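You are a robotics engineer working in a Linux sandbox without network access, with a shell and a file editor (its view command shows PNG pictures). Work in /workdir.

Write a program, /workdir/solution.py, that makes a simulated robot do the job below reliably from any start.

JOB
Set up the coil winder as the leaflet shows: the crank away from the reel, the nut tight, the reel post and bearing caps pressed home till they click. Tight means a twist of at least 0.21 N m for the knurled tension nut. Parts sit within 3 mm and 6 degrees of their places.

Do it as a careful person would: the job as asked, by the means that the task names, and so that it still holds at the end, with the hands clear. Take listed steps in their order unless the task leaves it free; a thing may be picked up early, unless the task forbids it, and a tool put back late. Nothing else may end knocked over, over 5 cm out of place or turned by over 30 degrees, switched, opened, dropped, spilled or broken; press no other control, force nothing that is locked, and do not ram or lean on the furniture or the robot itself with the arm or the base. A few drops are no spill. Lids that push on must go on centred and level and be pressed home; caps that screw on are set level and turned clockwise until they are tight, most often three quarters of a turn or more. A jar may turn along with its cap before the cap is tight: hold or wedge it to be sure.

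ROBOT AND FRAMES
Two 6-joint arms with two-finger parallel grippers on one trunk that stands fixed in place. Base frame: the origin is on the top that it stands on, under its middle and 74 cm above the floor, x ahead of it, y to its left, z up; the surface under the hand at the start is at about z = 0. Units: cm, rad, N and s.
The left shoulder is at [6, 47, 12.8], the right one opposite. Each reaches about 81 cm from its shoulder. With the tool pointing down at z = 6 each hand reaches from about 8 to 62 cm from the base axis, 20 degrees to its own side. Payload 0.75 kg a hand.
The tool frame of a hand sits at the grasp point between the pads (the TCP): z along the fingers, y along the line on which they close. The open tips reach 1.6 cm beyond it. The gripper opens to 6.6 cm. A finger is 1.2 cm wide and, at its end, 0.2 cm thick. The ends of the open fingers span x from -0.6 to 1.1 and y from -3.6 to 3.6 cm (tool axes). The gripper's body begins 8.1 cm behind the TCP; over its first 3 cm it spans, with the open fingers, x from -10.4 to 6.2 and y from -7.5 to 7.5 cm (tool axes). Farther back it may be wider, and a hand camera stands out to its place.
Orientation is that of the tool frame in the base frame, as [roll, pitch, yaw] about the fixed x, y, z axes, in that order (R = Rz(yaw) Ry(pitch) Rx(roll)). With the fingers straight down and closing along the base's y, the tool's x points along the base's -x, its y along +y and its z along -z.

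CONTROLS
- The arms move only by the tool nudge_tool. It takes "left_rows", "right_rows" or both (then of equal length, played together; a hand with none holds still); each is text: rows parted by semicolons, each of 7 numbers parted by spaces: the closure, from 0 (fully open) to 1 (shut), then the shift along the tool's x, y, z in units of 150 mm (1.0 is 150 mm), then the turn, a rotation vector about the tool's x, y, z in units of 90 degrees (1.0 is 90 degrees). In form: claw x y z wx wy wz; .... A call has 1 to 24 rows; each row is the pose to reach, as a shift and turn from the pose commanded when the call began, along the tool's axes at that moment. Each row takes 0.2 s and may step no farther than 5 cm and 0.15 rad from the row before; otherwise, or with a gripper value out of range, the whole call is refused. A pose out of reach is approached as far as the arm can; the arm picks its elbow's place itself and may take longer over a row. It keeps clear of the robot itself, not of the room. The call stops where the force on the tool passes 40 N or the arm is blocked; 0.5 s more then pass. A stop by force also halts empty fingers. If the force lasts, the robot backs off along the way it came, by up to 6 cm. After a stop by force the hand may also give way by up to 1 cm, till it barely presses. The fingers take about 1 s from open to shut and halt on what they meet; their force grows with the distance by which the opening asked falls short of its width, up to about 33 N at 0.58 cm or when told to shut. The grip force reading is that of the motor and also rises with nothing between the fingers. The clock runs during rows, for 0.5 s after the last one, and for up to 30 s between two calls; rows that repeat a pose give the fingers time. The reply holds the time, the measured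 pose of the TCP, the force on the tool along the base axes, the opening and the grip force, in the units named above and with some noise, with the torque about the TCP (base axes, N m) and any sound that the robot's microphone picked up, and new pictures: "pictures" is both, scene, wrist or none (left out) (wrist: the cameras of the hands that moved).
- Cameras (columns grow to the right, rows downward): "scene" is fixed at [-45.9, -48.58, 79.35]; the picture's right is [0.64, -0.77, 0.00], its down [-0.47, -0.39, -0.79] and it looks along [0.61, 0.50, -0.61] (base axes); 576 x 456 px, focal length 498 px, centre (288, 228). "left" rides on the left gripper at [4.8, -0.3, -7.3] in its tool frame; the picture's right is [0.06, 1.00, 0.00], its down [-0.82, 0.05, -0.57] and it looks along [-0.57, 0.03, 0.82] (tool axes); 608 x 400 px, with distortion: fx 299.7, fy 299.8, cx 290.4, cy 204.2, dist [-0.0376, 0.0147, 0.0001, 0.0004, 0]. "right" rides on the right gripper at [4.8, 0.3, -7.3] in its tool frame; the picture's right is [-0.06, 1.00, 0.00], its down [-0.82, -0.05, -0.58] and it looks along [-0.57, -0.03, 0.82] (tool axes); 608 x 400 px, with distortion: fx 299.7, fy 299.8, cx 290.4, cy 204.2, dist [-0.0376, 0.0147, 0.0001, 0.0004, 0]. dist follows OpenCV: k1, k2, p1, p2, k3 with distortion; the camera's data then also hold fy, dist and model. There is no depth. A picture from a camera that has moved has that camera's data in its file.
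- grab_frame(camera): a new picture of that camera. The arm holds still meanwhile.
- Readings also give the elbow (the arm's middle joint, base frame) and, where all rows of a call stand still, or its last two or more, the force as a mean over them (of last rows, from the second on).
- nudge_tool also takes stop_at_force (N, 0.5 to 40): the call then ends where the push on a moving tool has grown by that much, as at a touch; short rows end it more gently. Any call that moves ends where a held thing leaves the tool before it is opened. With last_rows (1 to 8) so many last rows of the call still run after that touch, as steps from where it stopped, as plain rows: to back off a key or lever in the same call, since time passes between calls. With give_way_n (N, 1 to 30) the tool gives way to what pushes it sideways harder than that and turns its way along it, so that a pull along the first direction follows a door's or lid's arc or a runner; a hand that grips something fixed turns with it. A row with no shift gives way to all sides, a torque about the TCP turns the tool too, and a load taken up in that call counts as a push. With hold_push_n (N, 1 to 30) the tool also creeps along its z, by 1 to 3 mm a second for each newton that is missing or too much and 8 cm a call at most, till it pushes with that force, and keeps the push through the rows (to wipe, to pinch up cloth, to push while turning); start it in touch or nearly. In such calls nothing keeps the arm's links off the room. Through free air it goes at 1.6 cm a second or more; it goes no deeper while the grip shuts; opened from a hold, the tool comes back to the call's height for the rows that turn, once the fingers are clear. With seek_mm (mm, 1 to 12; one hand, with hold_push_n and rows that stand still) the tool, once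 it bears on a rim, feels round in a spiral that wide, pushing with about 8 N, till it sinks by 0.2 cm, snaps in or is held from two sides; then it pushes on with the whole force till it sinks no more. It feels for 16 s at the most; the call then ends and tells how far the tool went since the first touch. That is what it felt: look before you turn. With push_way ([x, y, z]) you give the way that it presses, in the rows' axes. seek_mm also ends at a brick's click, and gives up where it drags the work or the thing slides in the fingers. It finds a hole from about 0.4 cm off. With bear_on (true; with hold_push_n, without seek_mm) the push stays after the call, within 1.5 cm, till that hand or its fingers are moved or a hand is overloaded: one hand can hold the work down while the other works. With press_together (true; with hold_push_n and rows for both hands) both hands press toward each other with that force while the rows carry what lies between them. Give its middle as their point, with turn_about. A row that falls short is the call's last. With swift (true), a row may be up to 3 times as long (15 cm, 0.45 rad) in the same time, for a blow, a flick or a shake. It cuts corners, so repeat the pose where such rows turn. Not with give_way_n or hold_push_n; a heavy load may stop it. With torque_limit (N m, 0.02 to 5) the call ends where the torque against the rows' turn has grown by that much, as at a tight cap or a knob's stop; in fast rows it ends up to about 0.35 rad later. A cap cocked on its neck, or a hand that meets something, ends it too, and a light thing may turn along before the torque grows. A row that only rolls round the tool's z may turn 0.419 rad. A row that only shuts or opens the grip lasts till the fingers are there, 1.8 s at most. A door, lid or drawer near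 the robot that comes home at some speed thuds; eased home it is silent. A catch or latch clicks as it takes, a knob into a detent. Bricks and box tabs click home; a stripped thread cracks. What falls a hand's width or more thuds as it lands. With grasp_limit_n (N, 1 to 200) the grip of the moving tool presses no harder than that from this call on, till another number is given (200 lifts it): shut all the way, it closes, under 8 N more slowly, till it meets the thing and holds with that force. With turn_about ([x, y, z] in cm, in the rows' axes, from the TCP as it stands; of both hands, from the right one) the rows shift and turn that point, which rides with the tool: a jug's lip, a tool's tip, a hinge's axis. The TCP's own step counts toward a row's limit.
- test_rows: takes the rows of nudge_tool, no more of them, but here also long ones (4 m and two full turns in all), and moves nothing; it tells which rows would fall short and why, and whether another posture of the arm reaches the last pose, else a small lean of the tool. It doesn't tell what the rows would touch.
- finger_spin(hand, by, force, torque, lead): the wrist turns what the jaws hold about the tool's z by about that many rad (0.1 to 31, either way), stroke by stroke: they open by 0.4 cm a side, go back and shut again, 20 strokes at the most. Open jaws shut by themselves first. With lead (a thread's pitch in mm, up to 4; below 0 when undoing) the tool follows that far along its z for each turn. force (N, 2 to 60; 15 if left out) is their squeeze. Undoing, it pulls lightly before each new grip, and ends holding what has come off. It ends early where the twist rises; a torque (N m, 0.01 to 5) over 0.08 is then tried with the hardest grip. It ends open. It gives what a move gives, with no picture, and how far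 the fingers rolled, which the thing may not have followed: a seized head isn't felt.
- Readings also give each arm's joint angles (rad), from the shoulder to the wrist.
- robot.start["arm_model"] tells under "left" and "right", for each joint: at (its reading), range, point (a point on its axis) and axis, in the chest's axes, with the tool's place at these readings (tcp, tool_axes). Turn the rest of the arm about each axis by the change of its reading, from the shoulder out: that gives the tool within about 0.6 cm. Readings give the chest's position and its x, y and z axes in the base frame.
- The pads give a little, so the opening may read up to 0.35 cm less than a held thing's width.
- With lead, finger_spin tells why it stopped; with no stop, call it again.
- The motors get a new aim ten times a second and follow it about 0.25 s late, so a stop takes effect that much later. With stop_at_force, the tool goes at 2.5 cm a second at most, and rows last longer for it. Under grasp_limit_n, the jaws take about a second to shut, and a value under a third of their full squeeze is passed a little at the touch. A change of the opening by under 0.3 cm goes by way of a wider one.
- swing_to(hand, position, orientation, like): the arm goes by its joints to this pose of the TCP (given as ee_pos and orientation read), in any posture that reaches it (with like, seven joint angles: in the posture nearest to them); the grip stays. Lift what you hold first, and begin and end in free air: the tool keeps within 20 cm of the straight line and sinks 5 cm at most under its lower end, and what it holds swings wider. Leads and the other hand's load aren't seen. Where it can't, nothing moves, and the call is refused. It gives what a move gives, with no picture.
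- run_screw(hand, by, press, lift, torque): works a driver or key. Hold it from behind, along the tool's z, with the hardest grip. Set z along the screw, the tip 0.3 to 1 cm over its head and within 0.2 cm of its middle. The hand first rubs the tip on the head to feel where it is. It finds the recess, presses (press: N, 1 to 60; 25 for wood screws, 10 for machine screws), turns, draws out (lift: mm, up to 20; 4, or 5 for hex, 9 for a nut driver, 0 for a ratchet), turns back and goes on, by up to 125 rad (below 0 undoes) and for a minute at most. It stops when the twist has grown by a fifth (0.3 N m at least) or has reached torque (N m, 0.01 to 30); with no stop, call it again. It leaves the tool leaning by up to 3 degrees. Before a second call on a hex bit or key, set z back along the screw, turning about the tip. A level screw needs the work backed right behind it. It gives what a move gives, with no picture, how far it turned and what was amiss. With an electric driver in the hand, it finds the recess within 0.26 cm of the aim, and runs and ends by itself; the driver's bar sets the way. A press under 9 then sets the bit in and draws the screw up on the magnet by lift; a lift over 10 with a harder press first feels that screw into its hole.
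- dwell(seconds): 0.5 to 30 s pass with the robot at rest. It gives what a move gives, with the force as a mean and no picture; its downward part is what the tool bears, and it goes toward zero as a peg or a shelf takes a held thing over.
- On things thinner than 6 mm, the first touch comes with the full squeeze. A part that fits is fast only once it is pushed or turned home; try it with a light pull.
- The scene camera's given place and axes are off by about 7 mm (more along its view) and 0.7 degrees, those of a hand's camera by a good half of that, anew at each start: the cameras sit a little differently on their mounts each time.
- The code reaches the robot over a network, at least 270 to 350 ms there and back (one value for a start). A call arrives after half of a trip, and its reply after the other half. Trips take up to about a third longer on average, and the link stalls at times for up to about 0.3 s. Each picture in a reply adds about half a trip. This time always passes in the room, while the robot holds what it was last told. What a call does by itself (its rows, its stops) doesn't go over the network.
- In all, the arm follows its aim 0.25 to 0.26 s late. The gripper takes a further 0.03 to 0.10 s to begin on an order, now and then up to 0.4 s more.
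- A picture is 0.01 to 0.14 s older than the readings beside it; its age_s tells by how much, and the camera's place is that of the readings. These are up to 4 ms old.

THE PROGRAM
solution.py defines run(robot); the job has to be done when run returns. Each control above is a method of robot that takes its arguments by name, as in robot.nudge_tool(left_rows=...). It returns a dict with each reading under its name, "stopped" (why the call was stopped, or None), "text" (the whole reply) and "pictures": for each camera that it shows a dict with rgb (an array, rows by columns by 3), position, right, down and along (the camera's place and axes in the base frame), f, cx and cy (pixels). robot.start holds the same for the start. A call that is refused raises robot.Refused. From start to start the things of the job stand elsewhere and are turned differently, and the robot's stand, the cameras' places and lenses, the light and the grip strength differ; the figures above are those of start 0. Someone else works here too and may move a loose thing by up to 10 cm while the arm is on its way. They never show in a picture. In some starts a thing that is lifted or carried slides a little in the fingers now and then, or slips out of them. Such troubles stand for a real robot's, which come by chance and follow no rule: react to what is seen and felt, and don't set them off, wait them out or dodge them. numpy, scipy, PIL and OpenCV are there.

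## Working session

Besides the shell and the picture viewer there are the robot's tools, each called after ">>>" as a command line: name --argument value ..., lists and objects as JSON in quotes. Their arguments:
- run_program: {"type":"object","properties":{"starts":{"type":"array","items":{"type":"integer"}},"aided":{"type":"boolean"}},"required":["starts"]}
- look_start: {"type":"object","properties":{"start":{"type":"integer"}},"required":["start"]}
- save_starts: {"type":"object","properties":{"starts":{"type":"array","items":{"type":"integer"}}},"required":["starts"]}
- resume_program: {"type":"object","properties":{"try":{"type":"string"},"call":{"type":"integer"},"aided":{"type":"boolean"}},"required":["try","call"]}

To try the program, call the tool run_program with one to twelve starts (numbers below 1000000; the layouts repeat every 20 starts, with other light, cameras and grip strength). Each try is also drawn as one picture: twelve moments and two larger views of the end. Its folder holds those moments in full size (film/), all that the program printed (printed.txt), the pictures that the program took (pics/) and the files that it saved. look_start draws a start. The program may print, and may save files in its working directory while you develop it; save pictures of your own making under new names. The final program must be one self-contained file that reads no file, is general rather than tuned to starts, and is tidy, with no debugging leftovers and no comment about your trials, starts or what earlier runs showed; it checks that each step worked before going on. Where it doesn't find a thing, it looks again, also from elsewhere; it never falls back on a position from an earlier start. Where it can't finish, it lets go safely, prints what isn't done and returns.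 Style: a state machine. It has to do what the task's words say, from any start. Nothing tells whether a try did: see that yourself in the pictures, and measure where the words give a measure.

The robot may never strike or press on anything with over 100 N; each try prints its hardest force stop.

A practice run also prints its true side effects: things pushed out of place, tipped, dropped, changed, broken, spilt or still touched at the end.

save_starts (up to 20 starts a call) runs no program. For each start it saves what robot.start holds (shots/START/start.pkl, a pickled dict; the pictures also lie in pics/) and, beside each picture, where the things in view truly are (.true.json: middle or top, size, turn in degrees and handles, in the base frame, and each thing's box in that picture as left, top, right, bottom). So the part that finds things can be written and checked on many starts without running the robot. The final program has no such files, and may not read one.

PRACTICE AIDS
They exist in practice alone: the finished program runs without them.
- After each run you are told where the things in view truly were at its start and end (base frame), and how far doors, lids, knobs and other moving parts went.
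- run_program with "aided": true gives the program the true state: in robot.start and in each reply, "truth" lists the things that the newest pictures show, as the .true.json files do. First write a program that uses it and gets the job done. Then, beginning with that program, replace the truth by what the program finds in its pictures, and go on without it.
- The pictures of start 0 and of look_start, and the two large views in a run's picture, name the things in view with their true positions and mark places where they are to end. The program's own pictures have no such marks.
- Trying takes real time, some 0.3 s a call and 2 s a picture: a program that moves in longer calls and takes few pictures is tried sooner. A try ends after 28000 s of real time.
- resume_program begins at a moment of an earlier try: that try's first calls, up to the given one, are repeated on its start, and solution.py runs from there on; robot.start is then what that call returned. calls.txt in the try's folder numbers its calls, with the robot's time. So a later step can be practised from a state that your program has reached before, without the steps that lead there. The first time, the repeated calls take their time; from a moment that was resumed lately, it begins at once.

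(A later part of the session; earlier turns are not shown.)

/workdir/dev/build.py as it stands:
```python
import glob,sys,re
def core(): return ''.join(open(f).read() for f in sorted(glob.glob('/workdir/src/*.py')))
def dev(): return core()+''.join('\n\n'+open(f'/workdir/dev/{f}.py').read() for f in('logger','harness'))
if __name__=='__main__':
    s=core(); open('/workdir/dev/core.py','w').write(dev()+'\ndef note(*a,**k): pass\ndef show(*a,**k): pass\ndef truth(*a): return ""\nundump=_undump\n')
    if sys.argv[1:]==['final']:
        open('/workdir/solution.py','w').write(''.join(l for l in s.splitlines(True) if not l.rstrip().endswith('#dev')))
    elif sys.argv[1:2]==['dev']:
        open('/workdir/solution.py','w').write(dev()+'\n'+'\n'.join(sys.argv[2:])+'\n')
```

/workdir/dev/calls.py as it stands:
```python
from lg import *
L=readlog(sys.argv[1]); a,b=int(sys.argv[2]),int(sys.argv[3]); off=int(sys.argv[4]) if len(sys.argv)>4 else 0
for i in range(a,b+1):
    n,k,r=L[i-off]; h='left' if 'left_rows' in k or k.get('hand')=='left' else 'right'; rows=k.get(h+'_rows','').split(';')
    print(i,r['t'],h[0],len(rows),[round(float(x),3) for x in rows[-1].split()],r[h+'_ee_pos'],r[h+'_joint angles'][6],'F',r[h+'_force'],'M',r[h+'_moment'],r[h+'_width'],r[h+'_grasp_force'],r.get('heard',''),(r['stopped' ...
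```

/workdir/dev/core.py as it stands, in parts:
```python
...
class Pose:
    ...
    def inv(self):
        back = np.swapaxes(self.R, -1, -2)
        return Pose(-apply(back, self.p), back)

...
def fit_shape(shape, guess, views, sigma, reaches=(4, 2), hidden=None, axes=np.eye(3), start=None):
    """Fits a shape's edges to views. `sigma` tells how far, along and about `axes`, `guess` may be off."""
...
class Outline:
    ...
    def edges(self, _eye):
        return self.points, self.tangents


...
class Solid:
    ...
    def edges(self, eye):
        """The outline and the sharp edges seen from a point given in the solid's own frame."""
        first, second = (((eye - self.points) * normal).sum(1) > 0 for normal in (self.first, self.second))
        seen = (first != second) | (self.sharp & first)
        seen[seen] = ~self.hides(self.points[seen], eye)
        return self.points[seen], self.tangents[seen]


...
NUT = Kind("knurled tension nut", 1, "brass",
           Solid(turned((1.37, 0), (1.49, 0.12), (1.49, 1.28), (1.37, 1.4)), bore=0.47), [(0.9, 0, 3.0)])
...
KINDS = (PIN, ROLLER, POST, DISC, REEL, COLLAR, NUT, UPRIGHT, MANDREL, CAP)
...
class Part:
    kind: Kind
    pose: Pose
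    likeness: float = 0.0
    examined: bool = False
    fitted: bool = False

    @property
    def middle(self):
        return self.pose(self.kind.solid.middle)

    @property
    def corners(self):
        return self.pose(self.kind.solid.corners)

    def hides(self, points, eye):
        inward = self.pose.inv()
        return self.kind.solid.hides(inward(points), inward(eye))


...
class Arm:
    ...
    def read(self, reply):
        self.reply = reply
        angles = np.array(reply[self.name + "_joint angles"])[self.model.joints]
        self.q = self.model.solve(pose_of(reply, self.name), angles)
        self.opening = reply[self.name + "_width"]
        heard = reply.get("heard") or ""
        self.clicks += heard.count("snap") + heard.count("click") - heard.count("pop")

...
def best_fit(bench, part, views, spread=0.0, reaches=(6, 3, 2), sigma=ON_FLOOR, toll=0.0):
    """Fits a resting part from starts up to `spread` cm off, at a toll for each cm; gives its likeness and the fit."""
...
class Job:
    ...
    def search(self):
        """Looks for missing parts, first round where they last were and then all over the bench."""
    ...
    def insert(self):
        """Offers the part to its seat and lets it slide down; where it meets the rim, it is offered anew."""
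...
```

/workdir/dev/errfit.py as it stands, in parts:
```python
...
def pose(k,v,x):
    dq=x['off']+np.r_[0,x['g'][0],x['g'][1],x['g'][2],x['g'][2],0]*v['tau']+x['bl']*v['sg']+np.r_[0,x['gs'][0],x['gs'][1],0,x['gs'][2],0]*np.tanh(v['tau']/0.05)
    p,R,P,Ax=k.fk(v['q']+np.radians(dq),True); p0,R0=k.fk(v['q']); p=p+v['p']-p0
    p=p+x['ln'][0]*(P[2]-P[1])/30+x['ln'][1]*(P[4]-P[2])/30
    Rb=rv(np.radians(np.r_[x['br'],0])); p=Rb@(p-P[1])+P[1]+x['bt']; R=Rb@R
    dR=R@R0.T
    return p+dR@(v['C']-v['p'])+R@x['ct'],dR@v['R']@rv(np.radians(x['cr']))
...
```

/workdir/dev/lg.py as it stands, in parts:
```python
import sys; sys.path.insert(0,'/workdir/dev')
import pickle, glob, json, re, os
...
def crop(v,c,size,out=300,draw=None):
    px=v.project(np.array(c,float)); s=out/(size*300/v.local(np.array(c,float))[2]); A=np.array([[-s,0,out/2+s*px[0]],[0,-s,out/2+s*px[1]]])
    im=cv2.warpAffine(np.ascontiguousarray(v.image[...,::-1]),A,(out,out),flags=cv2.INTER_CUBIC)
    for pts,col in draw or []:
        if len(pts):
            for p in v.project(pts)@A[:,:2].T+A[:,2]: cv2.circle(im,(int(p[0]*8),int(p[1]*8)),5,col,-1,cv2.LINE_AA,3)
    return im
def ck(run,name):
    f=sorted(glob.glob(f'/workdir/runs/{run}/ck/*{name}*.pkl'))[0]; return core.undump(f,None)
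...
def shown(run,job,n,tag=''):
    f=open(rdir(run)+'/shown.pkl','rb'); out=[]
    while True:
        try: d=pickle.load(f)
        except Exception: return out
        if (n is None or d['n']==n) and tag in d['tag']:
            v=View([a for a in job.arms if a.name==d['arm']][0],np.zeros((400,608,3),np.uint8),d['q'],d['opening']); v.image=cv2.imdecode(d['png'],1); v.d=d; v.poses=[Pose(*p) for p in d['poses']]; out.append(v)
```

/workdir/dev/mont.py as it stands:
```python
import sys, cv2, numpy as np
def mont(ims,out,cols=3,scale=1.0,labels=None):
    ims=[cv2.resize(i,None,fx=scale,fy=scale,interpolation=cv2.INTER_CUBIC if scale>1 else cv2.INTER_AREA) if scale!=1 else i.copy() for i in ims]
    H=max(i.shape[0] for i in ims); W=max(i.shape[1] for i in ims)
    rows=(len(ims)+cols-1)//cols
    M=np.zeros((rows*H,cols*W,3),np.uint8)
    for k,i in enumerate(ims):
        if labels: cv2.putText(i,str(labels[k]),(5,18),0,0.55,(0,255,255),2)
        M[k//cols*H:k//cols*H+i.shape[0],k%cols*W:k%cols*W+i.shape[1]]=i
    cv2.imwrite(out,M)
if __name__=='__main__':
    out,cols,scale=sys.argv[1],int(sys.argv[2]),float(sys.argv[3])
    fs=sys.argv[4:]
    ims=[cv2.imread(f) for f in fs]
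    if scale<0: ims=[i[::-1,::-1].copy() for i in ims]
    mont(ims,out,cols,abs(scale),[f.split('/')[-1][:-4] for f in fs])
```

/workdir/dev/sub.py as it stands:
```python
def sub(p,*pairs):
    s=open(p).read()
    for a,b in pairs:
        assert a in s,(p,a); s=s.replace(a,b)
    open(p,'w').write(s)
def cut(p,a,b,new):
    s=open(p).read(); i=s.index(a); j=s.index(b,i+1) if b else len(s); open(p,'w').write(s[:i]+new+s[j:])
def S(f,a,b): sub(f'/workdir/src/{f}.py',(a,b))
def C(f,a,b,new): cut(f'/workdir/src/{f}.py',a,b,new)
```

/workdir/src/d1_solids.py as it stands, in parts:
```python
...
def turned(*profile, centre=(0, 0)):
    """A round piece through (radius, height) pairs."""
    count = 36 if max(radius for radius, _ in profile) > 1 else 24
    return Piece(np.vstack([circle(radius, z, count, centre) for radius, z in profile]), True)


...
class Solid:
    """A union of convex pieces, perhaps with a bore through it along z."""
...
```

View /workdir/v/g.png

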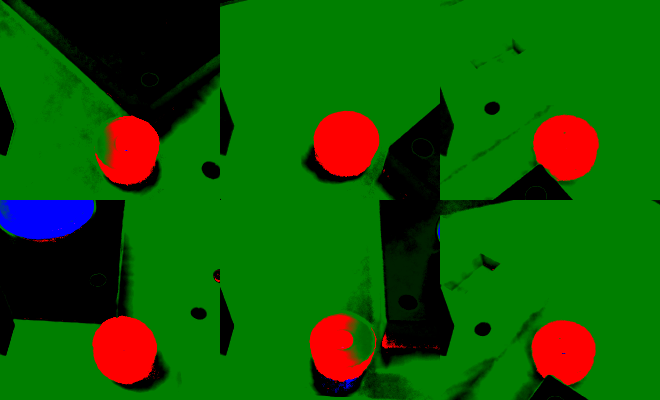

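```bash
cd /workdir && cat > /tmp/t7.py <<'EOF'
import sys; sys.path.insert(0,'/workdir/dev')
from lg import *
import collections
j=ck('024_start2','choose'); b=j.bench; nut=[p for p in b.parts if p.kind is NUT][0]; b.parts.remove(nut); ims=[]
for n in (47,555):
    V=shown('024_start2',j,n); print([round(best_fit(b,nut,[v])[0],2) for v in V],[(best_fit(b,nut,[v])[1].pose.p-nut.pose.p)*10 for v in V])
    row=[]
    for v in V:
        f=best_fit(b,nut,[v])[1]; pts=f.pose(NUT.solid.edges(f.pose.inv()(v.pose.p))[0]); row.append(crop(v,nut.middle,4.5,300,[(pts,(255,0,0))]))
    ims.append(np.hstack(row))
cv2.imwrite('v/g.png',np.vstack(ims))
S=collections.defaultdict(list)
for f in glob.glob('runs/02[34]_start*/notes.txt'):
    for l in open(f):
        w=l.split()
        if '== plan' in l: k=re.search(r'plan (.*?) (left|right)',l)[1]
        elif w[2:3] and w[2] in('look','between','check'): S[k,w[2]].append(float(w[3]))
        elif w[2:3]==['found']: m=re.search(r'found (.*?) ([\d.]+) ',l); S[m[1],'found'].append(float(m[2]))
        elif w[2:3]==['examined']: m=re.search(r'examined .*? [\d.]+ (.*?) ([\d.]+) ',l); S[m[1],'exam'].append(float(m[2]))
for k in KINDS: print(k.name[-8:],*[f"{t} {np.sort(S[k.name,t])[:3]} m{np.median(S[k.name,t]):.2f}" for t in('found','exam','look','between','check') if S[k.name,t]])
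EOF
./py /tmp/t7.py
```

```text
[0.58, 0.51, 0.46] [array([ 0.111, -0.61 , -0.003]), array([ 1.246, -0.852,  0.002]), array([0.889, 0.112, 0.003])]
[0.51, 0.54, 0.51] [array([-0.07 , -0.539,  0.002]), array([ 0.758, -1.209, -0.006]), array([1.102, 0.145, 0.002])]
uide pin found [0.58 0.66 0.66] m0.86 exam [0.71 0.76 0.78] m0.76 look [0.23 0.4  0.58] m0.82 between [0.52 0.56 0.57] m0.74 check [0.59 0.72 0.72] m0.81
e roller found [0.68 0.69 0.7 ] m0.78 exam [0.78] m0.78 look [0. 0. 0.] m0.79 between [0.44 0.47 0.5 ] m0.72 check [0.64 0.65 0.67] m0.82
eel post found [0.59 0.64 0.66] m0.76 exam [0.53 0.55 0.57] m0.68 look [0.33 0.73 0.74] m0.78 between [0.53 0.62 0.64] m0.70 check [0.79 0.84 0.87] m0.91
ake disc found [0.72 0.77 0.8 ] m0.88 exam [0.56] m0.56 look [0.03 0.57 0.63] m0.78 between [0.54 0.55 0.56] m0.70 check [0.71 0.74 0.75] m0.84
ire reel found [0.69 0.71 0.73] m0.79 look [0.46 0.72 0.74] m0.81 between [0.   0.36 0.67] m0.71 check [0.81 0.81 0.81] m0.86
e collar found [0.69 0.7  0.8 ] m0.86 look [0.62 0.77 0.78] m0.84 between [0.5  0.73 0.74] m0.79 check [0.82 0.82 0.83] m0.85
sion nut found [0.64 0.65 0.68] m0.71 look [0.   0.45 0.52] m0.58 between [0.38 0.41 0.43] m0.48 check [0.49 0.53 0.53] m0.59
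 upright found [0.66 0.67 0.69] m0.83 exam [0.69 0.76 0.84] m0.76 look [0.55 0.62 0.65] m0.82 between [0.36 0.39 0.49] m0.73 check [0.71 0.73 0.78] m0.84
 mandrel found [0.74 0.76 0.76] m0.81 look [0.72 0.73 0.74] m0.80 between [0.61 0.64 0.65] m0.69 check [0.71 0.74 0.74] m0.77
ring cap found [0.66 0.7  0.71] m0.83 look [0.58 0.59 0.61] m0.75 between [0.41 0.53 0.59] m0.70 check [0.65 0.67 0.67] m0.71
```

View /workdir/v/g.png

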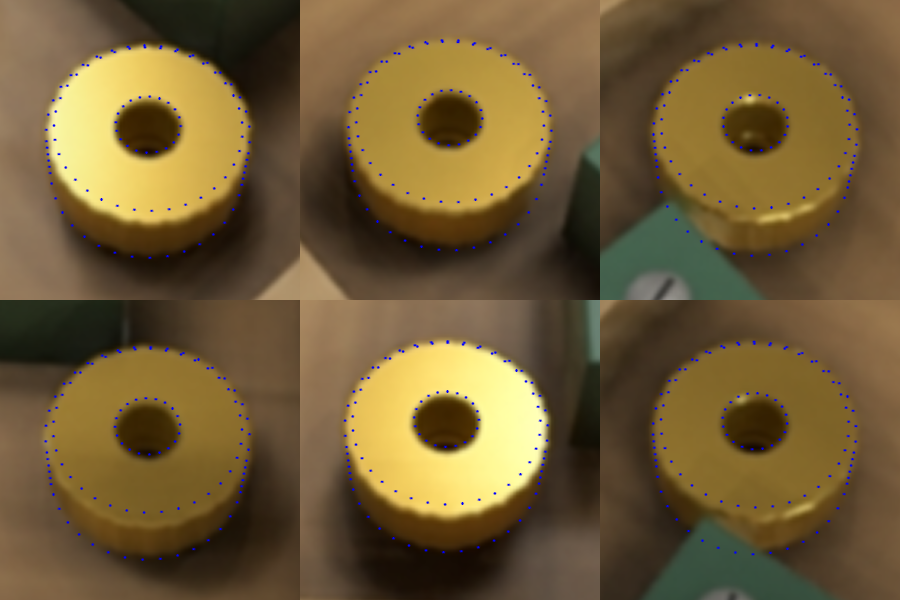

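```bash
cd /workdir; cat src/d1_solids.py | sed -n 1,96p; cat > /tmp/t8.py <<'EOF'
import sys; sys.path.insert(0,'/workdir/dev')
from lg import *
D=[]
for r in glob.glob('runs/02[34]_start*'):
    r=r[5:]
    try: j=ck(r,'choose')
    except Exception: continue
    D+=[(j.bench,v) for v in shown(r,j,None,'nut')]
print(len(D))
def score(solid):
    o={}
    for b,v in D:
        f=fit_shape(solid,v.poses[-1],[v],[0.1,0.1,0.02,0.003,0.003,0.003],(4,2,2)); o.setdefault(v.d['tag'].split()[0],[]).append(f.support)
    return {k:round(float(np.mean(x)),2) for k,x in o.items()}
print(score(NUT.solid))
for R,H,B in [(1.49,1.4,0.47),(1.45,1.4,0.47),(1.47,1.4,0.47),(1.52,1.4,0.47),(1.49,1.33,0.47),(1.49,1.47,0.47),(1.49,1.4,0.43),(1.49,1.4,0.45),(1.49,1.4,0.5)]: print(R,H,B,score(Solid(turned((R,0),(R,H)),bore=B)))
for c in (0.04,0.08): print(c,score(Solid(turned((1.49-c,0),(1.49,c),(1.49,1.4-c),(1.49-c,1.4)),bore=0.47)),score(Solid(turned((1.49-c,0),(1.49,c),(1.49,1.4)),bore=0.47)))
EOF
./py /tmp/t8.py
```

```text
# --------------------------------------------------------------------------------- solid models

class Piece:
    """A convex body; a round one has its axis along z."""

    def __init__(self, corners, is_round=False):
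        self.corners, self.is_round = np.array(corners, float), is_round
        low, high = self.corners.min(0), self.corners.max(0)
        self.middle, self.half = (low + high) / 2, (high - low) / 2
        self.hull = ConvexHull(self.corners)
        self.planes = np.unique(self.hull.equations.round(6), axis=0)

    def contains(self, points):
        return (points @ self.planes[:, :3].T + self.planes[:, 3] < 0).all(-1)

    def distance(self, points):
        """Signed distance of points from the box or cylinder round the piece."""
        beyond = abs(points - self.middle)
        if self.is_round:
            beyond = np.stack([norm(beyond[..., :2]), beyond[..., 2]], -1)
        beyond = beyond - self.half[-beyond.shape[-1]:]
        return norm(np.maximum(beyond, 0)) + np.minimum(beyond.max(-1), 0)

    def hides(self, points, eye):
        """Whether the piece lies between each point and the eye."""
        start = points @ self.planes[:, :3].T + self.planes[:, 3] + 0.004
        rate = (eye - points) @ self.planes[:, :3].T + 1e-12
        cross = -start / rate
        return np.where(rate < 0, cross, 0).max(1) < np.where(rate > 0, cross, 1).min(1)

    def creases(self, spacing):
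        """Points along the edges, each with the edge's direction and its two faces' normals."""
        hull = self.hull
        for face, neighbours in enumerate(hull.neighbors):
            for corner, other in enumerate(neighbours):
                first, second = hull.equations[[face, other], :3]
                if face < other and first @ second < 0.9999:
                    a, b = self.corners[np.delete(hull.simplices[face], corner)]
                    count = max(1, round(norm(b - a) / spacing))
                    yield from ((a + (b - a) * (k + 0.5) / count, unit(b - a), first, second) for k in range(count))


def turned(*profile, centre=(0, 0)):
    """A round piece through (radius, height) pairs."""
    count = 36 if max(radius for radius, _ in profile) > 1 else 24
    return Piece(np.vstack([circle(radius, z, count, centre) for radius, z in profile]), True)


def block(half, low, high, centre=(0, 0)):
    return Piece(np.vstack([rectangle(centre, half, z) for z in (low, high)]))


def mirrored(half_depth, *outline):
    """Two prisms along y, with an outline of (x, z) pairs and its mirror image."""
    return [Piece([(side * x, y, z) for x, z in outline for y in (-half_depth, half_depth)]) for side in (-1, 1)]


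class Solid:
    """A union of convex pieces, perhaps with a bore through it along z."""

    def __init__(self, *pieces, bore=0.0, spacing=0.2):
        self.pieces, self.bore = pieces, bore
        self.corners = np.vstack([piece.corners for piece in pieces])
        self.bounds = Piece(self.corners, all(piece.is_round for piece in pieces))
        self.middle, self.height = self.bounds.middle, self.corners[:, 2].max()
        self.radius = norm(self.corners - self.middle).max()
        creases = []
        for piece in pieces:
            own = np.array(list(piece.creases(spacing)))
            point, first, second = own[:, 0], 0.01 * own[:, 2], 0.01 * own[:, 3]
            covered = np.zeros((3, len(own)), bool)
            for other in set(pieces) - {piece}:
                covered |= other.contains(point + [first + second, first - second, second - first])
            creases.append(own[~covered.any(0) | (covered[0] & (covered[1] != covered[2]))])
        for z, face in ((0, -Z), (self.height, Z)) if bore else ():
            creases.append([(point, unit(np.cross(Z, point)), face, 0 * Z) for point in circle(bore, z, 20)])
        self.points, self.tangents, self.first, self.second = np.concatenate(creases).transpose(1, 0, 2)
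        on_end = np.maximum(abs(self.first[:, 2]), abs(self.second[:, 2])) > 0.99
        self.sharp = on_end | ((self.first * self.second).sum(1) < 0.6)
        spread = self.middle + self.bounds.half * np.random.default_rng(0).uniform(-1, 1, (4000, 3))
        self.inner = spread[self.distance(spread) < -0.15][:60]

    def distance(self, points):
        return np.min([piece.distance(points) for piece in self.pieces], 0)

    def hides(self, points, eye):
        return np.any([piece.hides(points, eye) for piece in self.pieces], 0)

    def edges(self, eye):
        """The outline and the sharp edges seen from a point given in the solid's own frame."""
        first, second = (((eye - self.points) * normal).sum(1) > 0 for normal in (self.first, self.second))
        seen = (first != second) | (self.sharp & first)
        seen[seen] = ~self.hides(self.points[seen], eye)
        return self.points[seen], self.tangents[seen]
68
{'look': 0.53, 'between': 0.52, 'held': 0.62, 'check': 0.59}
1.49 1.4 0.47 {'look': 0.71, 'between': 0.64, 'held': 0.64, 'check': 0.57}
1.45 1.4 0.47 {'look': 0.66, 'between': 0.65, 'held': 0.76, 'check': 0.74}
1.47 1.4 0.47 {'look': 0.73, 'between': 0.7, 'held': 0.71, 'check': 0.63}
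1.52 1.4 0.47 {'look': 0.54, 'between': 0.57, 'held': 0.53, 'check': 0.48}
1.49 1.33 0.47 {'look': 0.73, 'between': 0.67, 'held': 0.69, 'check': 0.6}
1.49 1.47 0.47 {'look': 0.65, 'between': 0.61, 'held': 0.59, 'check': 0.52}
1.49 1.4 0.43 {'look': 0.65, 'between': 0.68, 'held': 0.49, 'check': 0.54}
1.49 1.4 0.45 {'look': 0.71, 'between': 0.69, 'held': 0.55, 'check': 0.57}
1.49 1.4 0.5 {'look': 0.63, 'between': 0.65, 'held': 0.64, 'check': 0.55}
0.04 {'look': 0.72, 'between': 0.74, 'held': 0.76, 'check': 0.64} {'look': 0.71, 'between': 0.66, 'held': 0.62, 'check': 0.57}
0.08 {'look': 0.6, 'between': 0.58, 'held': 0.64, 'check': 0.7} {'look': 0.71, 'between': 0.64, 'held': 0.62, 'check': 0.58}
```

```bash
cd /workdir && python3 - <<'EOF'
s=open('/tmp/t8.py').read(); s=s[:s.index('print(score(NUT')]
s+='''for R,H,B in itertools.product((1.45,1.46,1.47),(1.36,1.4),(0.47,0.485)): print(R,H,B,score(Solid(turned((R,1.4-H),(R,H)),bore=B)))
for R,c in itertools.product((1.47,1.48),(0.02,0.04)): print(R,c,score(Solid(turned((R-c,0),(R,c),(R,1.4-c),(R-c,1.4)),bore=0.475)))
'''
open('/tmp/t8.py','w').write(s)
EOF
./py /tmp/t8.py; cat sk; ./sk 024
```

```text
68
1.45 1.36 0.47 {'look': 0.66, 'between': 0.65, 'held': 0.79, 'check': 0.77}
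1.45 1.36 0.485 {'look': 0.64, 'between': 0.67, 'held': 0.78, 'check': 0.77}
1.45 1.4 0.47 {'look': 0.66, 'between': 0.65, 'held': 0.76, 'check': 0.74}
1.45 1.4 0.485 {'look': 0.65, 'between': 0.66, 'held': 0.76, 'check': 0.71}
1.46 1.36 0.47 {'look': 0.69, 'between': 0.66, 'held': 0.8, 'check': 0.74}
1.46 1.36 0.485 {'look': 0.68, 'between': 0.66, 'held': 0.8, 'check': 0.71}
1.46 1.4 0.47 {'look': 0.71, 'between': 0.67, 'held': 0.76, 'check': 0.67}
1.46 1.4 0.485 {'look': 0.68, 'between': 0.67, 'held': 0.75, 'check': 0.66}
1.47 1.36 0.47 {'look': 0.72, 'between': 0.66, 'held': 0.78, 'check': 0.68}
1.47 1.36 0.485 {'look': 0.7, 'between': 0.67, 'held': 0.77, 'check': 0.67}
1.47 1.4 0.47 {'look': 0.73, 'between': 0.7, 'held': 0.71, 'check': 0.63}
1.47 1.4 0.485 {'look': 0.7, 'between': 0.7, 'held': 0.72, 'check': 0.61}
1.47 0.02 {'look': 0.71, 'between': 0.74, 'held': 0.77, 'check': 0.69}
1.47 0.04 {'look': 0.67, 'between': 0.69, 'held': 0.72, 'check': 0.74}
1.48 0.02 {'look': 0.74, 'between': 0.75, 'held': 0.76, 'check': 0.62}
1.48 0.04 {'look': 0.71, 'between': 0.72, 'held': 0.76, 'check': 0.72}
#!/bin/sh
# sk RUNPREFIX : insertions that needed more than one sink
for d in /workdir/runs/$1*; do printf "%s " ${d##*start}; grep -h "== plan\|sunk\|settled" $d/notes.txt | awk '{ if ($3=="==") { if (n>1) printf "%s; ", s; s=$1" "$6":"; n=0 } else if ($3=="sunk") {s=s" "$4; n++} else s=s" |" } END { if (n>1) printf "%s", s }'; echo; done
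0 290 wire: | 6.22 5.82 0.01; 
10 212 post: | 1.27 -0.13; 334 collar: | 2.13 -0.05; 
13 584 upright: | 1.50 | 1.52 | 1.52 1.51; 
14 
15 315 collar: | 0.29 0.29 0.29; 
17 81 pin: | 1.58 | -0.03; 260 post: | 1.56 | 1.58 | 1.58 1.57; 496 tension: | 0.69 | 0.02; 646 upright: | 1.61 | 0.02; 
19 479 upright: | 1.53 | 1.16 0.54 -0.03; 
2 292 post: | 1.44 | 1.62 | 1.15 1.14 1.12; 
3 510 upright: | 1.81 | 0.00; 
4 
6 
9 43 pin: | 1.50 | -0.01
```

```bash
cd /workdir && python3 - <<'EOF'
import sys; sys.path.insert(0,'dev')
from sub import *
S('d2_parts','turned((1.37, 0), (1.49, 0.12), (1.49, 1.28), (1.37, 1.4)), bore=0.47)','turned((1.44, 0), (1.48, 0.04), (1.48, 1.36), (1.44, 1.4)), bore=0.475)')
EOF
W=150 ./n 024_start2 288 400 "plate\|asked"; echo; W=150 ./n 024_start17 256 370 "plate\|asked\|settled"
```

```text
289 621s foot [0.49, 0.56, 0.36, 0.37, 0.34, 0.37, 0.37, 0.34, 0.49] [13.6, 15.8, 25.6, 44.3, -42.4, -23.1, -8.8, -3.5, 13.7] 85
292 628s == plan reel post left -1.20 1.20 2.80 lean 0.01 0.00 True [28.94 18.56 0.9]
295 633s look 0.78 208 [0.27 -0.7 0.01 0.01 0.01 0.] T[-5.15 0.47 0.45] y17.0 t0
302 643s between 0.62 200 [0.16 -0. 0.05 0.01 0.03 0.] T[-5.15 0.47 0.45] y17.0 t0
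304 646s closed 1.11 24.80 [-0.08 -0.3 -1.44 -0.01 0.1 -0.06]
306 650s expected T[-2.34 0.61 0.79] y1.0 t0 lean 0.44 [-0.01 0. -1.] 1.11
306 650s held [0.48 0.48 0.49 0.45 0.62 0.63 0.72 0.73 0.49 0.49 0.51 0.48 0.48 0.48 0.36 0.37 0.38 0.38 0.34 0.34] [-0.07 0.32 -0.72 -0.29 0.06 -0.01
310 655s settled [-0.31 -0.44 -0.84 0. 0.01 -0.18]
313 658s sunk 1.44 [1.55 -1.36 14.42 -0.53 -0.41 -0.26] [2.8, -3.5, 10.6] 0
316 662s expected T[-2.73 1.62 1.72] y2.0 t3 lean 0.27 [-0. -0. -1.] 1.10
316 662s held [0.36 0.37 0.51 0.45 0.56 0.57 0.48 0.51 0.5 0.47 0.47 0.48 0.43 0.49 0.39 0.43 0.33 0.32 0.31 0.3] [1.94 -0.39 -2.56 0.35 1.47 -0.03]
320 667s settled [-0.01 0.66 0.49 -0.01 0.07 0.04]
323 670s sunk 1.62 [0.86 -1.23 16.2 -0.32 -0.47 0.1] [4.9, -5.7, 9.9] 0
326 674s expected T[-3.27 2.14 1.47] y3.0 t4 lean 1.04 [0.01 -0.01 -1.] 1.10
326 674s held [0.34 0.35 0.49 0.45 0.47 0.43 0.5 0.46 0.48 0.5 0.46 0.45 0.47 0.47 0.43 0.37 0.28 0.31 0.37 0.42] [3.29 -0.49 1.73 0.48 0.59 0.]
330 678s settled [-1.15 0.17 -0.44 0.05 0.16 -0.05]
334 683s sunk 1.15 [0.38 -0.72 11.54 -0.31 -0.29 -0.28] [0.1, -0.4, 5.1] 0
338 690s sunk 1.14 [0.66 -1. 11.41 -0.37 -0.2 -0.39] [-0.8, -0.3, 6.7] 0
342 698s sunk 1.12 [0.76 -1.44 11.23 -0.25 -0.25 -0.56] [0.0, -0.2, 7.5] 0
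348 708s SETBACK insert the reel post did not go into its seat
350 713s expected T[1.15 0.22 2.67] y-25.0 t5 lean 0.76 [0.01 -0.01 -1.] 1.10
350 713s held [0.4 0.4 0.45 0.28 0.45 0.4 0.53 0.57 0.41 0.42 0.44 0.44 0.45 0.48 0.44 0.41 0.35 0.34 0.31 0.36] [2.3 0.38 -0.79 -0.23 0.58 -0.03]
358 722s set down -0.16
366 747s examined reel post 0.00 reel post 0.74 [14.07 0.29 4.71]
371 770s foot [0.8, 0.49, 0.46, 0.41, 0.33, 0.4, 0.32, 0.8, 0.83] [-24.9, -16.2, -3.6, 12.5, 29.9, 34.0, 44.2, -25.1, -25.1] 95
371 770s == plan reel post left -1.13 1.20 2.80 lean 0.02 0.00 True [28.94 18.56 0.9]
372 780s look 0.74 203 [-0.48 0.27 -0.01 -0.01 -0. 0.] T[1.13 -1.88 -0.75] y-25.0 t0
379 789s between 0.53 199 [0.41 0.42 -0.04 -0.02 -0.01 -0.] T[1.13 -1.88 -0.75] y-25.0 t0
381 792s closed 1.11 25.20 [-0.55 1.11 -2.52 0.06 0.01 -0.27]
383 796s expected T[-1.6 0.16 -1.42] y0.0 t1 lean 0.20 [-0. 0. -1.] 1.11
383 796s held [0.33 0.32 0.37 0.33 0.52 0.59 0.71 0.71 0.62 0.63 0.46 0.46 0.49 0.48 0.39 0.43 0.42 0.39 0.28 0.29] [-0.89 0.6 0.69 -0.58 -0.3 0.03]
387 801s settled [-0.43 0.21 0.48 -0.01 0.09 0.06]
393 807s HEARD snap
395 809s sunk 0.02 [0.28 0.14 0.22 -0.03 -0.22 -0.06] [-0.4, 0.9, 13.1] 1
396 811s pressed [0.56 0.04 0.22 -0.08 -0.22 -0.07] [-2.9, 4.3, 7.1] 1
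396 811s pressed [0.56 0.04 0.22 -0.08 -0.22 -0.07] [-2.9, 4.3, 7.1] 1
400 816s check 0.87 186 [0.43 -0.45 -2.19 0.91 0.13 0.19] T[-1.44 0.44 0.] y0.0 t0

260 511s foot [0.51, 0.51, 0.5, 0.32, 0.34, 0.45, 0.47, 0.53, 0.51] [42.1, 42.1, 41.7, 37.3, 33.7, 31.5, 26.3, 20.3, 1.1] 133
260 511s == plan reel post right 2.70 1.20 2.80 lean 54.24 45.00 True [28.85 9.01 0.9]
261 516s look 0.73 226 [0.05 -0.09 -0.01 0. -0. 0.2] T[-0.92 -3.43 -0.72] y-88.0 t99
268 526s between 0.70 196 [-0.7 -0.36 -0.05 0.02 -0.02 -0.07] T[-0.92 -3.43 -0.72] y-88.0 t99
270 529s closed 1.09 33.10 [-1.41 1.48 0.01 0.23 0.15 -0.03]
274 544s expected T[-0.04 -3.71 -0.38] y-166.0 t1 lean 44.81 [0.66 0.25 -0.71] 1.11
274 544s held [0.31 0.29 0.24 0.32 0.66 0.66 0.79 0.78 0.7 0.76 0.75 0.56 0.27 0.43 0.24 0.51 0.18 0.51 0.17 0.5] [0.71 -0.5 0.73 0.41 0.37 0.4]
281 551s sunk 1.56 [0.44 0.68 15.63 0.07 -0.46 0.36] [0.6, 3.4, 5.9] 0
284 556s expected T[0.32 -4.27 -0.3] y-166.0 t1 lean 43.83 [0.65 0.23 -0.72] 1.11
284 556s held [0.27 0.27 0.28 0.35 0.69 0.65 0.81 0.8 0.71 0.72 0.68 0.41 0.27 0.38 0.26 0.52 0.16 0.49 0.15 0.5] [0.81 -0.63 0.68 0.51 0.41 0.51]
293 565s sunk 1.58 [0.13 -0.07 15.82 0.12 -0.41 0.06] [0.6, 8.5, 8.2] 0
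296 569s expected T[0.07 -3.82 -0.34] y-166.0 t1 lean 44.08 [0.66 0.23 -0.72] 1.11
296 569s held [0.26 0.22 0.23 0.65 0.69 0.63 0.8 0.76 0.67 0.77 0.7 0.56 0.36 0.44 0.23 0.53 0.19 0.53 0.18 0.49] [0.73 -0.74 0.67 0.58 0.36 0.58]
302 576s sunk 1.58 [-0.33 0.34 15.84 0.15 -0.32 -0.04] [-1.1, -11.7, 4.4] 0
306 584s sunk 1.57 [-0.42 0.53 15.74 -0.15 -0.47 0.4] [-0.2, 1.5, 7.4] 0
308 587s SETBACK insert the reel post did not go into its seat
311 600s expected T[-0.78 -3.96 -0.32] y-56.0 t1 lean 44.63 [-0.45 0.54 -0.71] 1.11
311 600s held [0.05 0.33 0.45 0.77 0.83 0.8 0.93 0.93 0.79 0.83 0.81 0.72 0.55 0.35 0.18 0.48 0.17 0.51 0.14 0.45] [0.32 -0.78 0.5 0.55 0.07 0.55]
317 606s set down 0.07
325 630s examined reel post 0.00 reel post 0.79 [14.05 3. 4.71]
331 658s foot [0.43, 0.36, 0.52, 0.81, 0.8, 0.83, 0.32, 0.29, 0.39] [-2.3, 13.9, 30.9, 34.9, 34.9, 34.9, -40.5, -32.2, -19.7] 86
331 658s == plan reel post left -1.17 1.20 2.80 lean 0.02 0.00 True [28.85 9.01 0.9]
333 672s look 0.74 210 [-0.2 0.15 -0.01 -0.01 0. -0.] T[-0.41 -3.35 -0.92] y-56.0 t0
340 681s between 0.68 202 [-0.07 0.3 -0.02 -0.01 0. -0.] T[-0.41 -3.35 -0.92] y-56.0 t0
342 684s closed 1.07 32.70 [-0.15 0.27 -0.66 0.05 0.03 0.2]
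344 689s expected T[-0.1 -4.69 -1.52] y-1.0 t1 lean 0.78 [-0.01 0.01 -1.] 1.07
344 689s held [0.32 0.32 0.36 0.38 0.37 0.37 0.77 0.76 0.68 0.67 0.53 0.54 0.55 0.58 0.54 0.53 0.41 0.4 0.41 0.43] [-0.58 0.48 0.81 -0.42 -0.13 -0.]
360 706s HEARD snap
362 708s sunk -0.01 [0.1 0.11 -0.12 -0.09 -0.17 -0.03] [1.4, -0.3, 7.1] 1
363 709s pressed [0.54 -0.05 -0.11 -0.11 -0.33 -0.1] [5.6, -8.3, 9.4] 1
363 709s pressed [0.54 -0.05 -0.11 -0.11 -0.33 -0.1] [5.6, -8.3, 9.4] 1
367 716s check 0.93 187 [0.2 -0.15 -1.34 0.47 0.29 -0.02] T[-0.46 -4.09 0.] y0.0 t0
367 716s == plan cork brake disc right 3.49 4.40 6.00 lean 44.99 45.00 True [28.85 9.01 2.8]
370 735s look 0.85 132 [-0.03 -0.14 -0.01 0. -0. -0.] T[-1.17 -2.24 0.05] y-15.0 t0
```

```bash
cd /workdir && python3 dev/build.py; cat dev/ins.py; ./py dev/ins.py 024_start2 306 314; W=150 ./n 024_start13 584 690 "plate\|asked\|held"
```

```text
from lg import *
run=sys.argv[1]; a,b=int(sys.argv[2]),int(sys.argv[3]); L=readlog(run)
f=[f for f in sorted(glob.glob(f'/workdir/runs/{run}/ck/*insert.pkl')) if int(os.path.basename(f)[:4])<=a][-1]; j=core.undump(f,None); arm=j.move.arm; h=arm.name
for i in range(a,b+1):
    n,k,r=L[i]; arm.read(r); row=np.array(k.get(h+'_rows','0 0 0 0 0 0 0').split(';')[-1].split(),float)
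    print(i,((arm.tool@arm.held).minus(j.seat)*MM).round(1),'cmd',(arm.tool.R@row[1:4]*150).round(1),'F',r[h+'_force'],r.get('heard',''),arm.q.round(2) if i==a else '')
306 [-0.9  3.5 32.9  0.4  0.1  0.1] cmd [ -19.7 -171.    -8.6] F [-6.0, 7.9, -2.5]  [0.85 0.09 1.85 0.07 1.23 0.01]
307 [-0.4 -0.1 27.5 -0.   0.   0.1] cmd [ -0.9   0.6 -10.1] F [0.3, -1.3, 3.1]  
308 [ 0.3 -0.7 24.   0.  -0.  -0. ] cmd [ 1.2  0.7 -3.9] F [1.6, -1.5, 3.9]  
309 [-0.2 -0.5 21.   0.  -0.   0.1] cmd [ 0.1  0.4 -3.3] F [1.3, -1.3, 3.3]  
310 [-0.3 -0.4 16.7  0.   0.  -0.2] cmd [ 0.5  0.5 -3.2] F [1.1, -1.6, 3.6]  
311 [ 0.5 -0.9 14.7 -0.2 -0.  -0.4] cmd [ 0.5  0.4 -3.4] F [2.3, -3.6, 9.5]  
312 [ 1.8 -1.8 14.5 -0.4 -0.3 -0.2] cmd [ 0.1  0.1 -1.9] F [3.2, -4.0, 10.3]  
313 [ 2.1 -2.  14.4 -0.5 -0.4 -0.3] cmd [-1.8  1.9 -1.1] F [2.8, -3.5, 10.6]  
314 [ 3.  -2.7 13.9 -0.6 -0.7 -0.3] cmd [ 3.5 -4.8  8.6] F [3.6, -3.7, 1.4]  
584 1062s == plan winder upright left 1.83 1.60 3.20 lean 35.00 55.00 True [24.18 -7.75 0.8]
585 1066s look 0.55 100 [2.02 0.77 -0. -0. 0. 0.45] T[-8.75 0.08 0.01] y151.0 t90
592 1074s between 0.36 89 [-0.21 0.23 -0.01 -0.01 0. -0.07] T[-8.75 0.08 0.01] y151.0 t90
594 1078s closed 1.52 31.90 [-0.53 -0.92 -0.38 -0.25 0.07 -0.1]
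597 1087s expected T[-5.75 3.72 -2.31] y90.0 t1 lean 54.02 [0.81 -0.02 -0.59] 1.52
601 1091s settled [-0.32 -0.32 1.55 -0.1 0.06 -0.09]
605 1095s sunk 1.50 [0.45 -0.38 15.01 0.21 -0.26 -0.34] [-0.9, -5.7, 9.7] 0
608 1100s expected T[-6.33 3.16 -1.84] y90.0 t1 lean 54.13 [0.81 -0.01 -0.59] 1.52
612 1104s settled [-0.36 0.24 -0.07 0.25 0.27 0.07]
616 1108s sunk 1.52 [0.57 -0.49 15.19 -0.37 -0.37 -0.07] [-0.6, 4.9, 4.7] 0
619 1112s expected T[-5.64 3.72 -2.06] y90.0 t1 lean 53.95 [0.81 -0.01 -0.59] 1.52
623 1117s settled [-0.11 -0.37 2.11 -0.61 -0.1 -0.03]
627 1121s sunk 1.52 [-0.39 -0.85 15.16 0.07 -0.47 -0.29] [-1.5, -5.7, 8.1] 0
631 1129s sunk 1.51 [-0.47 -1.84 15.13 -0.05 -0.69 -0.31] [-0.8, -9.0, 3.6] 0
633 1132s SETBACK insert the winder upright did not go into its seat
637 1146s expected T[-7.7 2.8 -3.09] y-49.0 t1 lean 54.42 [-0.63 -0.52 -0.58] 1.52
644 1154s set down -0.05
650 1170s examined winder upright 0.00 winder upright 0.84 [14.19 7.37 3.89]
650 1170s == plan winder upright right -0.53 4.00 5.60 lean 0.02 0.00 True [24.18 -7.75 0.8]
652 1183s look 0.81 229 [-0.47 -0.03 -0.02 -0. -0.01 0.31] T[-7.4 2.31 0.09] y-49.0 t0
659 1191s between 0.80 226 [0.3 0.03 -0.03 -0.01 -0.02 -0.03] T[-7.4 2.31 0.09] y-49.0 t0
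661 1195s closed 3.95 31.70 [0.37 0.04 0.21 -0.12 -0.19 0.1]
663 1202s expected T[-5.68 4.02 -0.16] y89.0 t0 lean 0.17 [-0. -0. -1.] 3.95
667 1206s settled [-0.17 0.28 -0.39 0.27 -0.16 -0.02]
677 1216s sunk 0.03 [0.01 0.31 0.34 0.28 -0.13 0.06] [-1.0, -1.2, 8.0] 0
678 1218s pressed [0.14 0.55 0.31 0.29 -0.02 0.06] [0.2, 0.5, 7.7] 0
682 1224s check 0.79 192 [0.4 0.03 -0.46 -0.07 0.18 0.03] T[-5.78 3.46 0.] y90.0 t0
682 1224s == plan crank mandrel right -0.82 2.00 3.60 lean 0.00 0.00 True [24.26 -2.05 7.7]
683 1227s look 0.81 132 [0.28 -0.76 -0.01 -0.01 0. 0.08] T[-3.98 -4.28 0.03] y-90.0 t8
690 1235s between 0.67 123 [0.26 0.2 0.01 0. 0. 0.05] T[-3.98 -4.28 0.03] y-90.0 t8
```

```bash
cd /workdir && grep -n SETBACK runs/024_start14/notes.txt runs/024_start3/notes.txt | cut -c1-120; n=$(grep SETBACK runs/024_start14/notes.txt | cut -d' ' -f1); W=150 ./n 024_start14 $((n-12)) $((n+25)) "plate\|asked\|held\|has " | head -12; n=$(grep SETBACK runs/024_start3/notes.txt | cut -d' ' -f1); W=120 ./n 024_start3 $((n-6)) $((n+60)) "plate\|asked\|held\|has " | head -40
```

```text
runs/024_start14/notes.txt:50:92 233s SETBACK pick the fingers did not get round the guide pin
runs/024_start3/notes.txt:259:481 854s SETBACK run_nut the left arm stopped: stopped in row 1 (left hand): the held thin
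83 212s check 0.81 65 [-0.06 -0.05 -0.07 0.41 -0.43 -0.1] T[3.02 1.1 0.] y3.0 t0
83 212s == plan guide pin right 0.36 1.20 2.80 lean 0.00 0.00 True [31.11 -5.51 0.8]
86 225s look 0.82 90 [-1.44 -1.39 -0. 0. -0. 0.] T[4.88 2.18 -0.01] y113.0 t0
92 233s lose guide pin [7.11 9.08 2.3]
92 233s SETBACK pick the fingers did not get round the guide pin
100 259s == plan guide pin left 0.53 1.20 2.80 lean 10.00 10.00 True [31.11 -5.51 0.8]
101 264s look 0.82 90 [-0.15 -0.07 -0. 0. -0. -0.] T[2.97 -0.19 0.01] y113.0 t0
108 274s between 0.81 90 [0.1 -0.15 -0. 0. 0. -0.] T[2.97 -0.19 0.01] y113.0 t0
110 276s closed 1.08 32.90 [0.9 -1.05 0.91 -0.22 -0.13 0.15]
112 282s expected T[2.79 1.56 0.36] y-178.0 t1 lean 10.14 [0.03 -0.17 -0.98] 1.08
116 286s settled [-0. -0.04 1.62 -0.02 -0.01 -0.27]
476 847s twist 3.95 28.33 0.25 2.67
477 849s twist 1.98 42.12 0.41 2.67
478 850s twist 4.38 39.74 0.40 2.67
479 851s twisted True T[-1.72 -2.28 0.] y169.0 t0
491 876s stroke 6.37 2.96 6.14 0.04 [0.01 0.37 9.62] [-7.3, 11.1, 0.5]
492 879s stroke 6.50 2.96 11.19 0.09 [0.43 0.18 9.02] [-5.8, 9.5, -2.5]
493 881s stroke 6.63 2.90 0.81 -0.03 [-0.76 1.11 8.62] [-4.7, 7.9, -1.4]
494 883s stroke 6.76 2.90 20.72 0.18 [0.1 -0.4 8.54] [4.3, -7.6, 4.3]
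496 886s twist 5.63 27.87 0.28 2.82
497 887s twist 12.84 28.59 0.26 2.82
498 889s twist 22.83 26.73 0.31 2.82
499 890s twist 18.78 31.54 0.32 2.82
500 892s twist 16.84 33.74 0.35 2.85
501 893s twist 18.01 31.34 0.34 2.85
502 894s twist 8.83 39.33 0.42 2.85
503 896s twist 9.01 33.37 0.33 2.85
504 897s twist 7.52 37.85 0.33 2.85
505 899s twist 6.89 41.33 0.40 2.85
506 900s twisted True T[-1.72 -2.28 0.] y161.0 t0
510 906s == plan winder upright right -1.10 1.60 3.20 lean 0.03 0.00 True [23.82 -0.8 0.8]
512 916s look 0.90 172 [-0.86 -0.76 -0.01 -0. -0. 0.] T[-1.13 -1.01 0.07] y144.0 t0
519 926s between 0.77 157 [-0.04 0.13 -0.05 0.01 -0. 0.08] T[-1.13 -1.01 0.07] y144.0 t0
521 929s closed 1.54 30.90 [-0.09 0.94 0.32 0.18 0.02 -0.06]
523 934s expected T[-2.02 -1.94 -0.19] y90.0 t1 lean 0.63 [-0. -0.01 -1.] 1.54
527 939s settled [0.52 0.21 2.1 0.2 -0.14 0.06]
530 942s sunk 1.81 [-0.28 -0.13 18.08 0.2 -0.03 0.07] [-1.2, -3.3, 0.5] 0
533 946s expected T[-1.79 -1.84 -0.38] y90.0 t0 lean 0.80 [-0. 0.01 -1.] 1.54
537 950s settled [-0.83 -0.09 0.29 -0.1 -0.01 0.05]
```

```bash
cd /workdir && cat > nut <<'EOF'
#!/bin/sh
for d in /workdir/runs/$1*; do printf "%s " ${d##*start}; grep -h " stroke \| twist \|twisted" $d/notes.txt | tr -d '[],' | awk '{ if ($3=="stroke") {t=$4; z=$10; if(z>zm)zm=z; if(!om||$5<om)om=$5; n=0} else if ($3=="twist") {n++; a=b; b=$6; f=$4; o=$7; tot+=$4} else {printf "t%s z%.0f op%s n%d turn%.0f last%.0f %s/%s %s; ", t,z,o,n,tot,f,a,b,$4; tot=0} } END {printf "zmax %.0f opmin %s", zm, om}'; echo; done
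EOF
chmod +x nut; ./nut 024; ./nut 023 | grep True; ./py dev/calls.py 024_start3 473 482 | cut -c1-220;  ./py dev/calls.py 024_start14 87 92 | cut -c1-220
```

```text
0 t6.24 z9 op2.81 n10 turn368 last20 0.37/0.38 True; zmax 11 opmin 2.82
10 t6.24 z10 op2.90 n3 turn131 last46 0.08/0.10 False; t6.63 z10 op2.80 n7 turn126 last12 0.40/0.40 True; zmax 11 opmin 2.82
13 t2.86 z11 op2.80 n3 turn133 last48 0.05/0.07 False; t6.11 z10 op2.80 n9 turn397 last50 0.06/0.01 False; t6.24 z11 op2.84 n6 turn91 last13 0.37/0.39 True; zmax 11 opmin 2.82
14 t6.24 z9 op2.80 n3 turn127 last36 -0.06/0.09 False; t6.37 z11 op2.83 n5 turn73 last11 0.37/0.38 True; zmax 12 opmin 2.83
15 t6.11 z10 op2.83 n8 turn142 last12 0.33/0.37 True; zmax 12 opmin 2.81
17 t6.24 z9 op2.79 n9 turn216 last15 0.37/0.37 True; zmax 11 opmin 2.78
19 t6.24 z9 op2.77 n3 turn11 last5 0.35/0.36 True; zmax 12 opmin 2.81
2 zmax 0 opmin 
3 t6.24 z9 op2.67 n3 turn10 last4 0.41/0.40 True; t6.76 z9 op2.85 n10 turn127 last7 0.33/0.40 True; zmax 11 opmin 2.69
4 t6.11 z10 op2.75 n9 turn254 last16 0.45/0.40 True; zmax 11 opmin 2.81
6 t6.24 z9 op2.77 n6 turn150 last17 0.37/0.37 True; zmax 11 opmin 2.82
9 zmax 0 opmin 
1 t6.11 z10 op2.79 n9 turn230 last12 0.38/0.40 True; zmax 12 opmin 2.83
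11 t6.11 z10 op2.77 n8 turn269 last28 0.35/0.35 True; zmax 12 opmin 2.79
12 t6.24 z8 op2.75 n4 turn22 last3 0.30/0.40 True; zmax 10 opmin 2.81
15 t6.11 z10 op2.88 n8 turn109 last10 0.33/0.41 True; zmax 11 opmin 2.82
16 t6.24 z10 op2.85 n3 turn130 last44 0.03/0.01 False; t6.89 z9 op2.78 n8 turn129 last12 0.36/0.44 True; zmax 11 opmin 2.82
18 t0.65 z7 op2.80 n3 turn129 last47 0.02/0.05 False; t6.11 z9 op2.80 n5 turn197 last56 0.10/0.06 False; t6.24 z11 op2.80 n5 turn89 last14 0.32/0.36 True; zmax 11 opmin 2.81
473 841.9 l 6 [1.0, 0.012, -0.019, -0.0, 0.0, -0.002, 0.519] [28.07, 8.17, 10.91] -1.381 F [6.2, -11.6, 2.6] M [0.3, 0.13, 0.03] 2.81 11.6  
474 844.5 l 6 [1.0, 0.009, -0.016, 0.002, 0.001, -0.002, 0.519] [27.21, 8.68, 10.84] -2.178 F [-4.1, 0.3, 3.2] M [0.0, 0.04, 0.28] 2.69 10.5  
475 845.7 l 2 [1.0, 0.0, 0.0, 0.0, 0.0, 0.0, 0.0] [27.21, 8.7, 10.84] -2.182 F [-2.4, -1.5, 2.4] M [0.32, 0.32, 0.32] 2.67 29.9  
476 847.1 l 3 [1.0, 0.018, 0.011, 0.021, 0.002, 0.001, 0.002] [27.21, 8.7, 10.84] -2.185 F [-11.6, 12.7, 4.0] M [0.01, -0.01, 0.25] 2.67 29.4  
477 848.6 l 3 [1.0, 0.0, -0.0, -0.0, 0.0, 0.0, 0.01] [27.21, 8.7, 10.84] -2.187 F [-12.8, 13.9, 2.2] M [-0.14, -0.1, 0.42] 2.67 30.0  
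478 850.1 l 3 [1.0, 0.0, -0.0, -0.0, 0.0, 0.0, 0.001] [27.21, 8.7, 10.84] -2.192 F [-10.8, 13.5, 4.8] M [-0.07, -0.07, 0.41] 2.67 29.6  
479 851.2 l 1 [1.0, 0.0, 0.0, 0.0, 0.0, 0.0, 0.0] [27.21, 8.71, 10.84] -2.194 F [-11.6, 12.5, 4.9] M [-0.03, -0.04, 0.38] 2.67 29.4  
480 853.3 l 3 [1.0, -0.097, -0.033, 0.072, 0.024, -0.024, -0.018] [26.3, 8.79, 10.63] -2.185 F [-5.4, 4.5, 11.2] M [-0.19, -0.2, 0.02] 1.48 28.5  
481 854.4 l 3 [1.0, -0.048, 0.026, -0.068, -0.01, 0.003, 0.004] [25.96, 8.59, 10.63] -2.192 F [-0.1, 0.6, -0.4] M [-0.32, -0.03, 0.06] 0.03 24.2  stopped in row 1 (left hand): the held thing left the tool; 
482 856.3 l 2 [0.303, 0.0, 0.0, 0.0, 0.0, 0.0, 0.0] [25.99, 8.61, 10.63] -2.192 F [-0.1, -1.0, -0.5] M [-0.16, 0.01, 0.05] 4.62 0.0  
87 226.7 r 2 [0.576, 0.0, 0.0, 0.0, 0.0, 0.0, 0.0] [2.53, 7.7, 15.95] 1.464 F [0.1, -18.8, -5.6] M [0.2, 0.02, -0.05] 2.8 0.2  
88 228.6 r 5 [0.576, -0.392, 0.027, 0.482, -0.002, -0.003, 0.012] [7.79, 9.03, 8.6] 1.372 F [-0.1, 4.6, 5.7] M [-0.28, 0.02, -0.01] 2.8 0.0  
89 229.6 r 1 [0.576, 0.007, 0.003, 0.096, 0.001, -0.0, 0.003] [7.67, 9.21, 7.26] 1.372 F [-0.2, 2.7, 4.0] M [-0.25, 0.01, 0.04] 2.8 0.1  
90 230.6 r 1 [0.576, -0.007, -0.005, 0.086, 0.001, -0.0, 0.003] [7.69, 9.27, 6.01] 1.379 F [0.8, 1.9, 4.0] M [-0.2, 0.09, 0.04] 2.8 0.0  
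91 231.6 r 1 [0.576, 0.007, 0.008, -0.041, -0.013, -0.001, -0.004] [7.49, 9.15, 5.26] 1.375 F [2.1, 15.2, -0.1] M [-0.12, -0.09, 0.01] 2.8 0.0  
92 232.6 r 1 [0.576, -0.013, -0.006, 0.039, 0.004, -0.002, 0.003] [7.5, 9.0, 4.44] 1.375 F [2.2, 23.1, -0.7] M [-0.24, 0.1, 0.02] 2.8 0.2  
```

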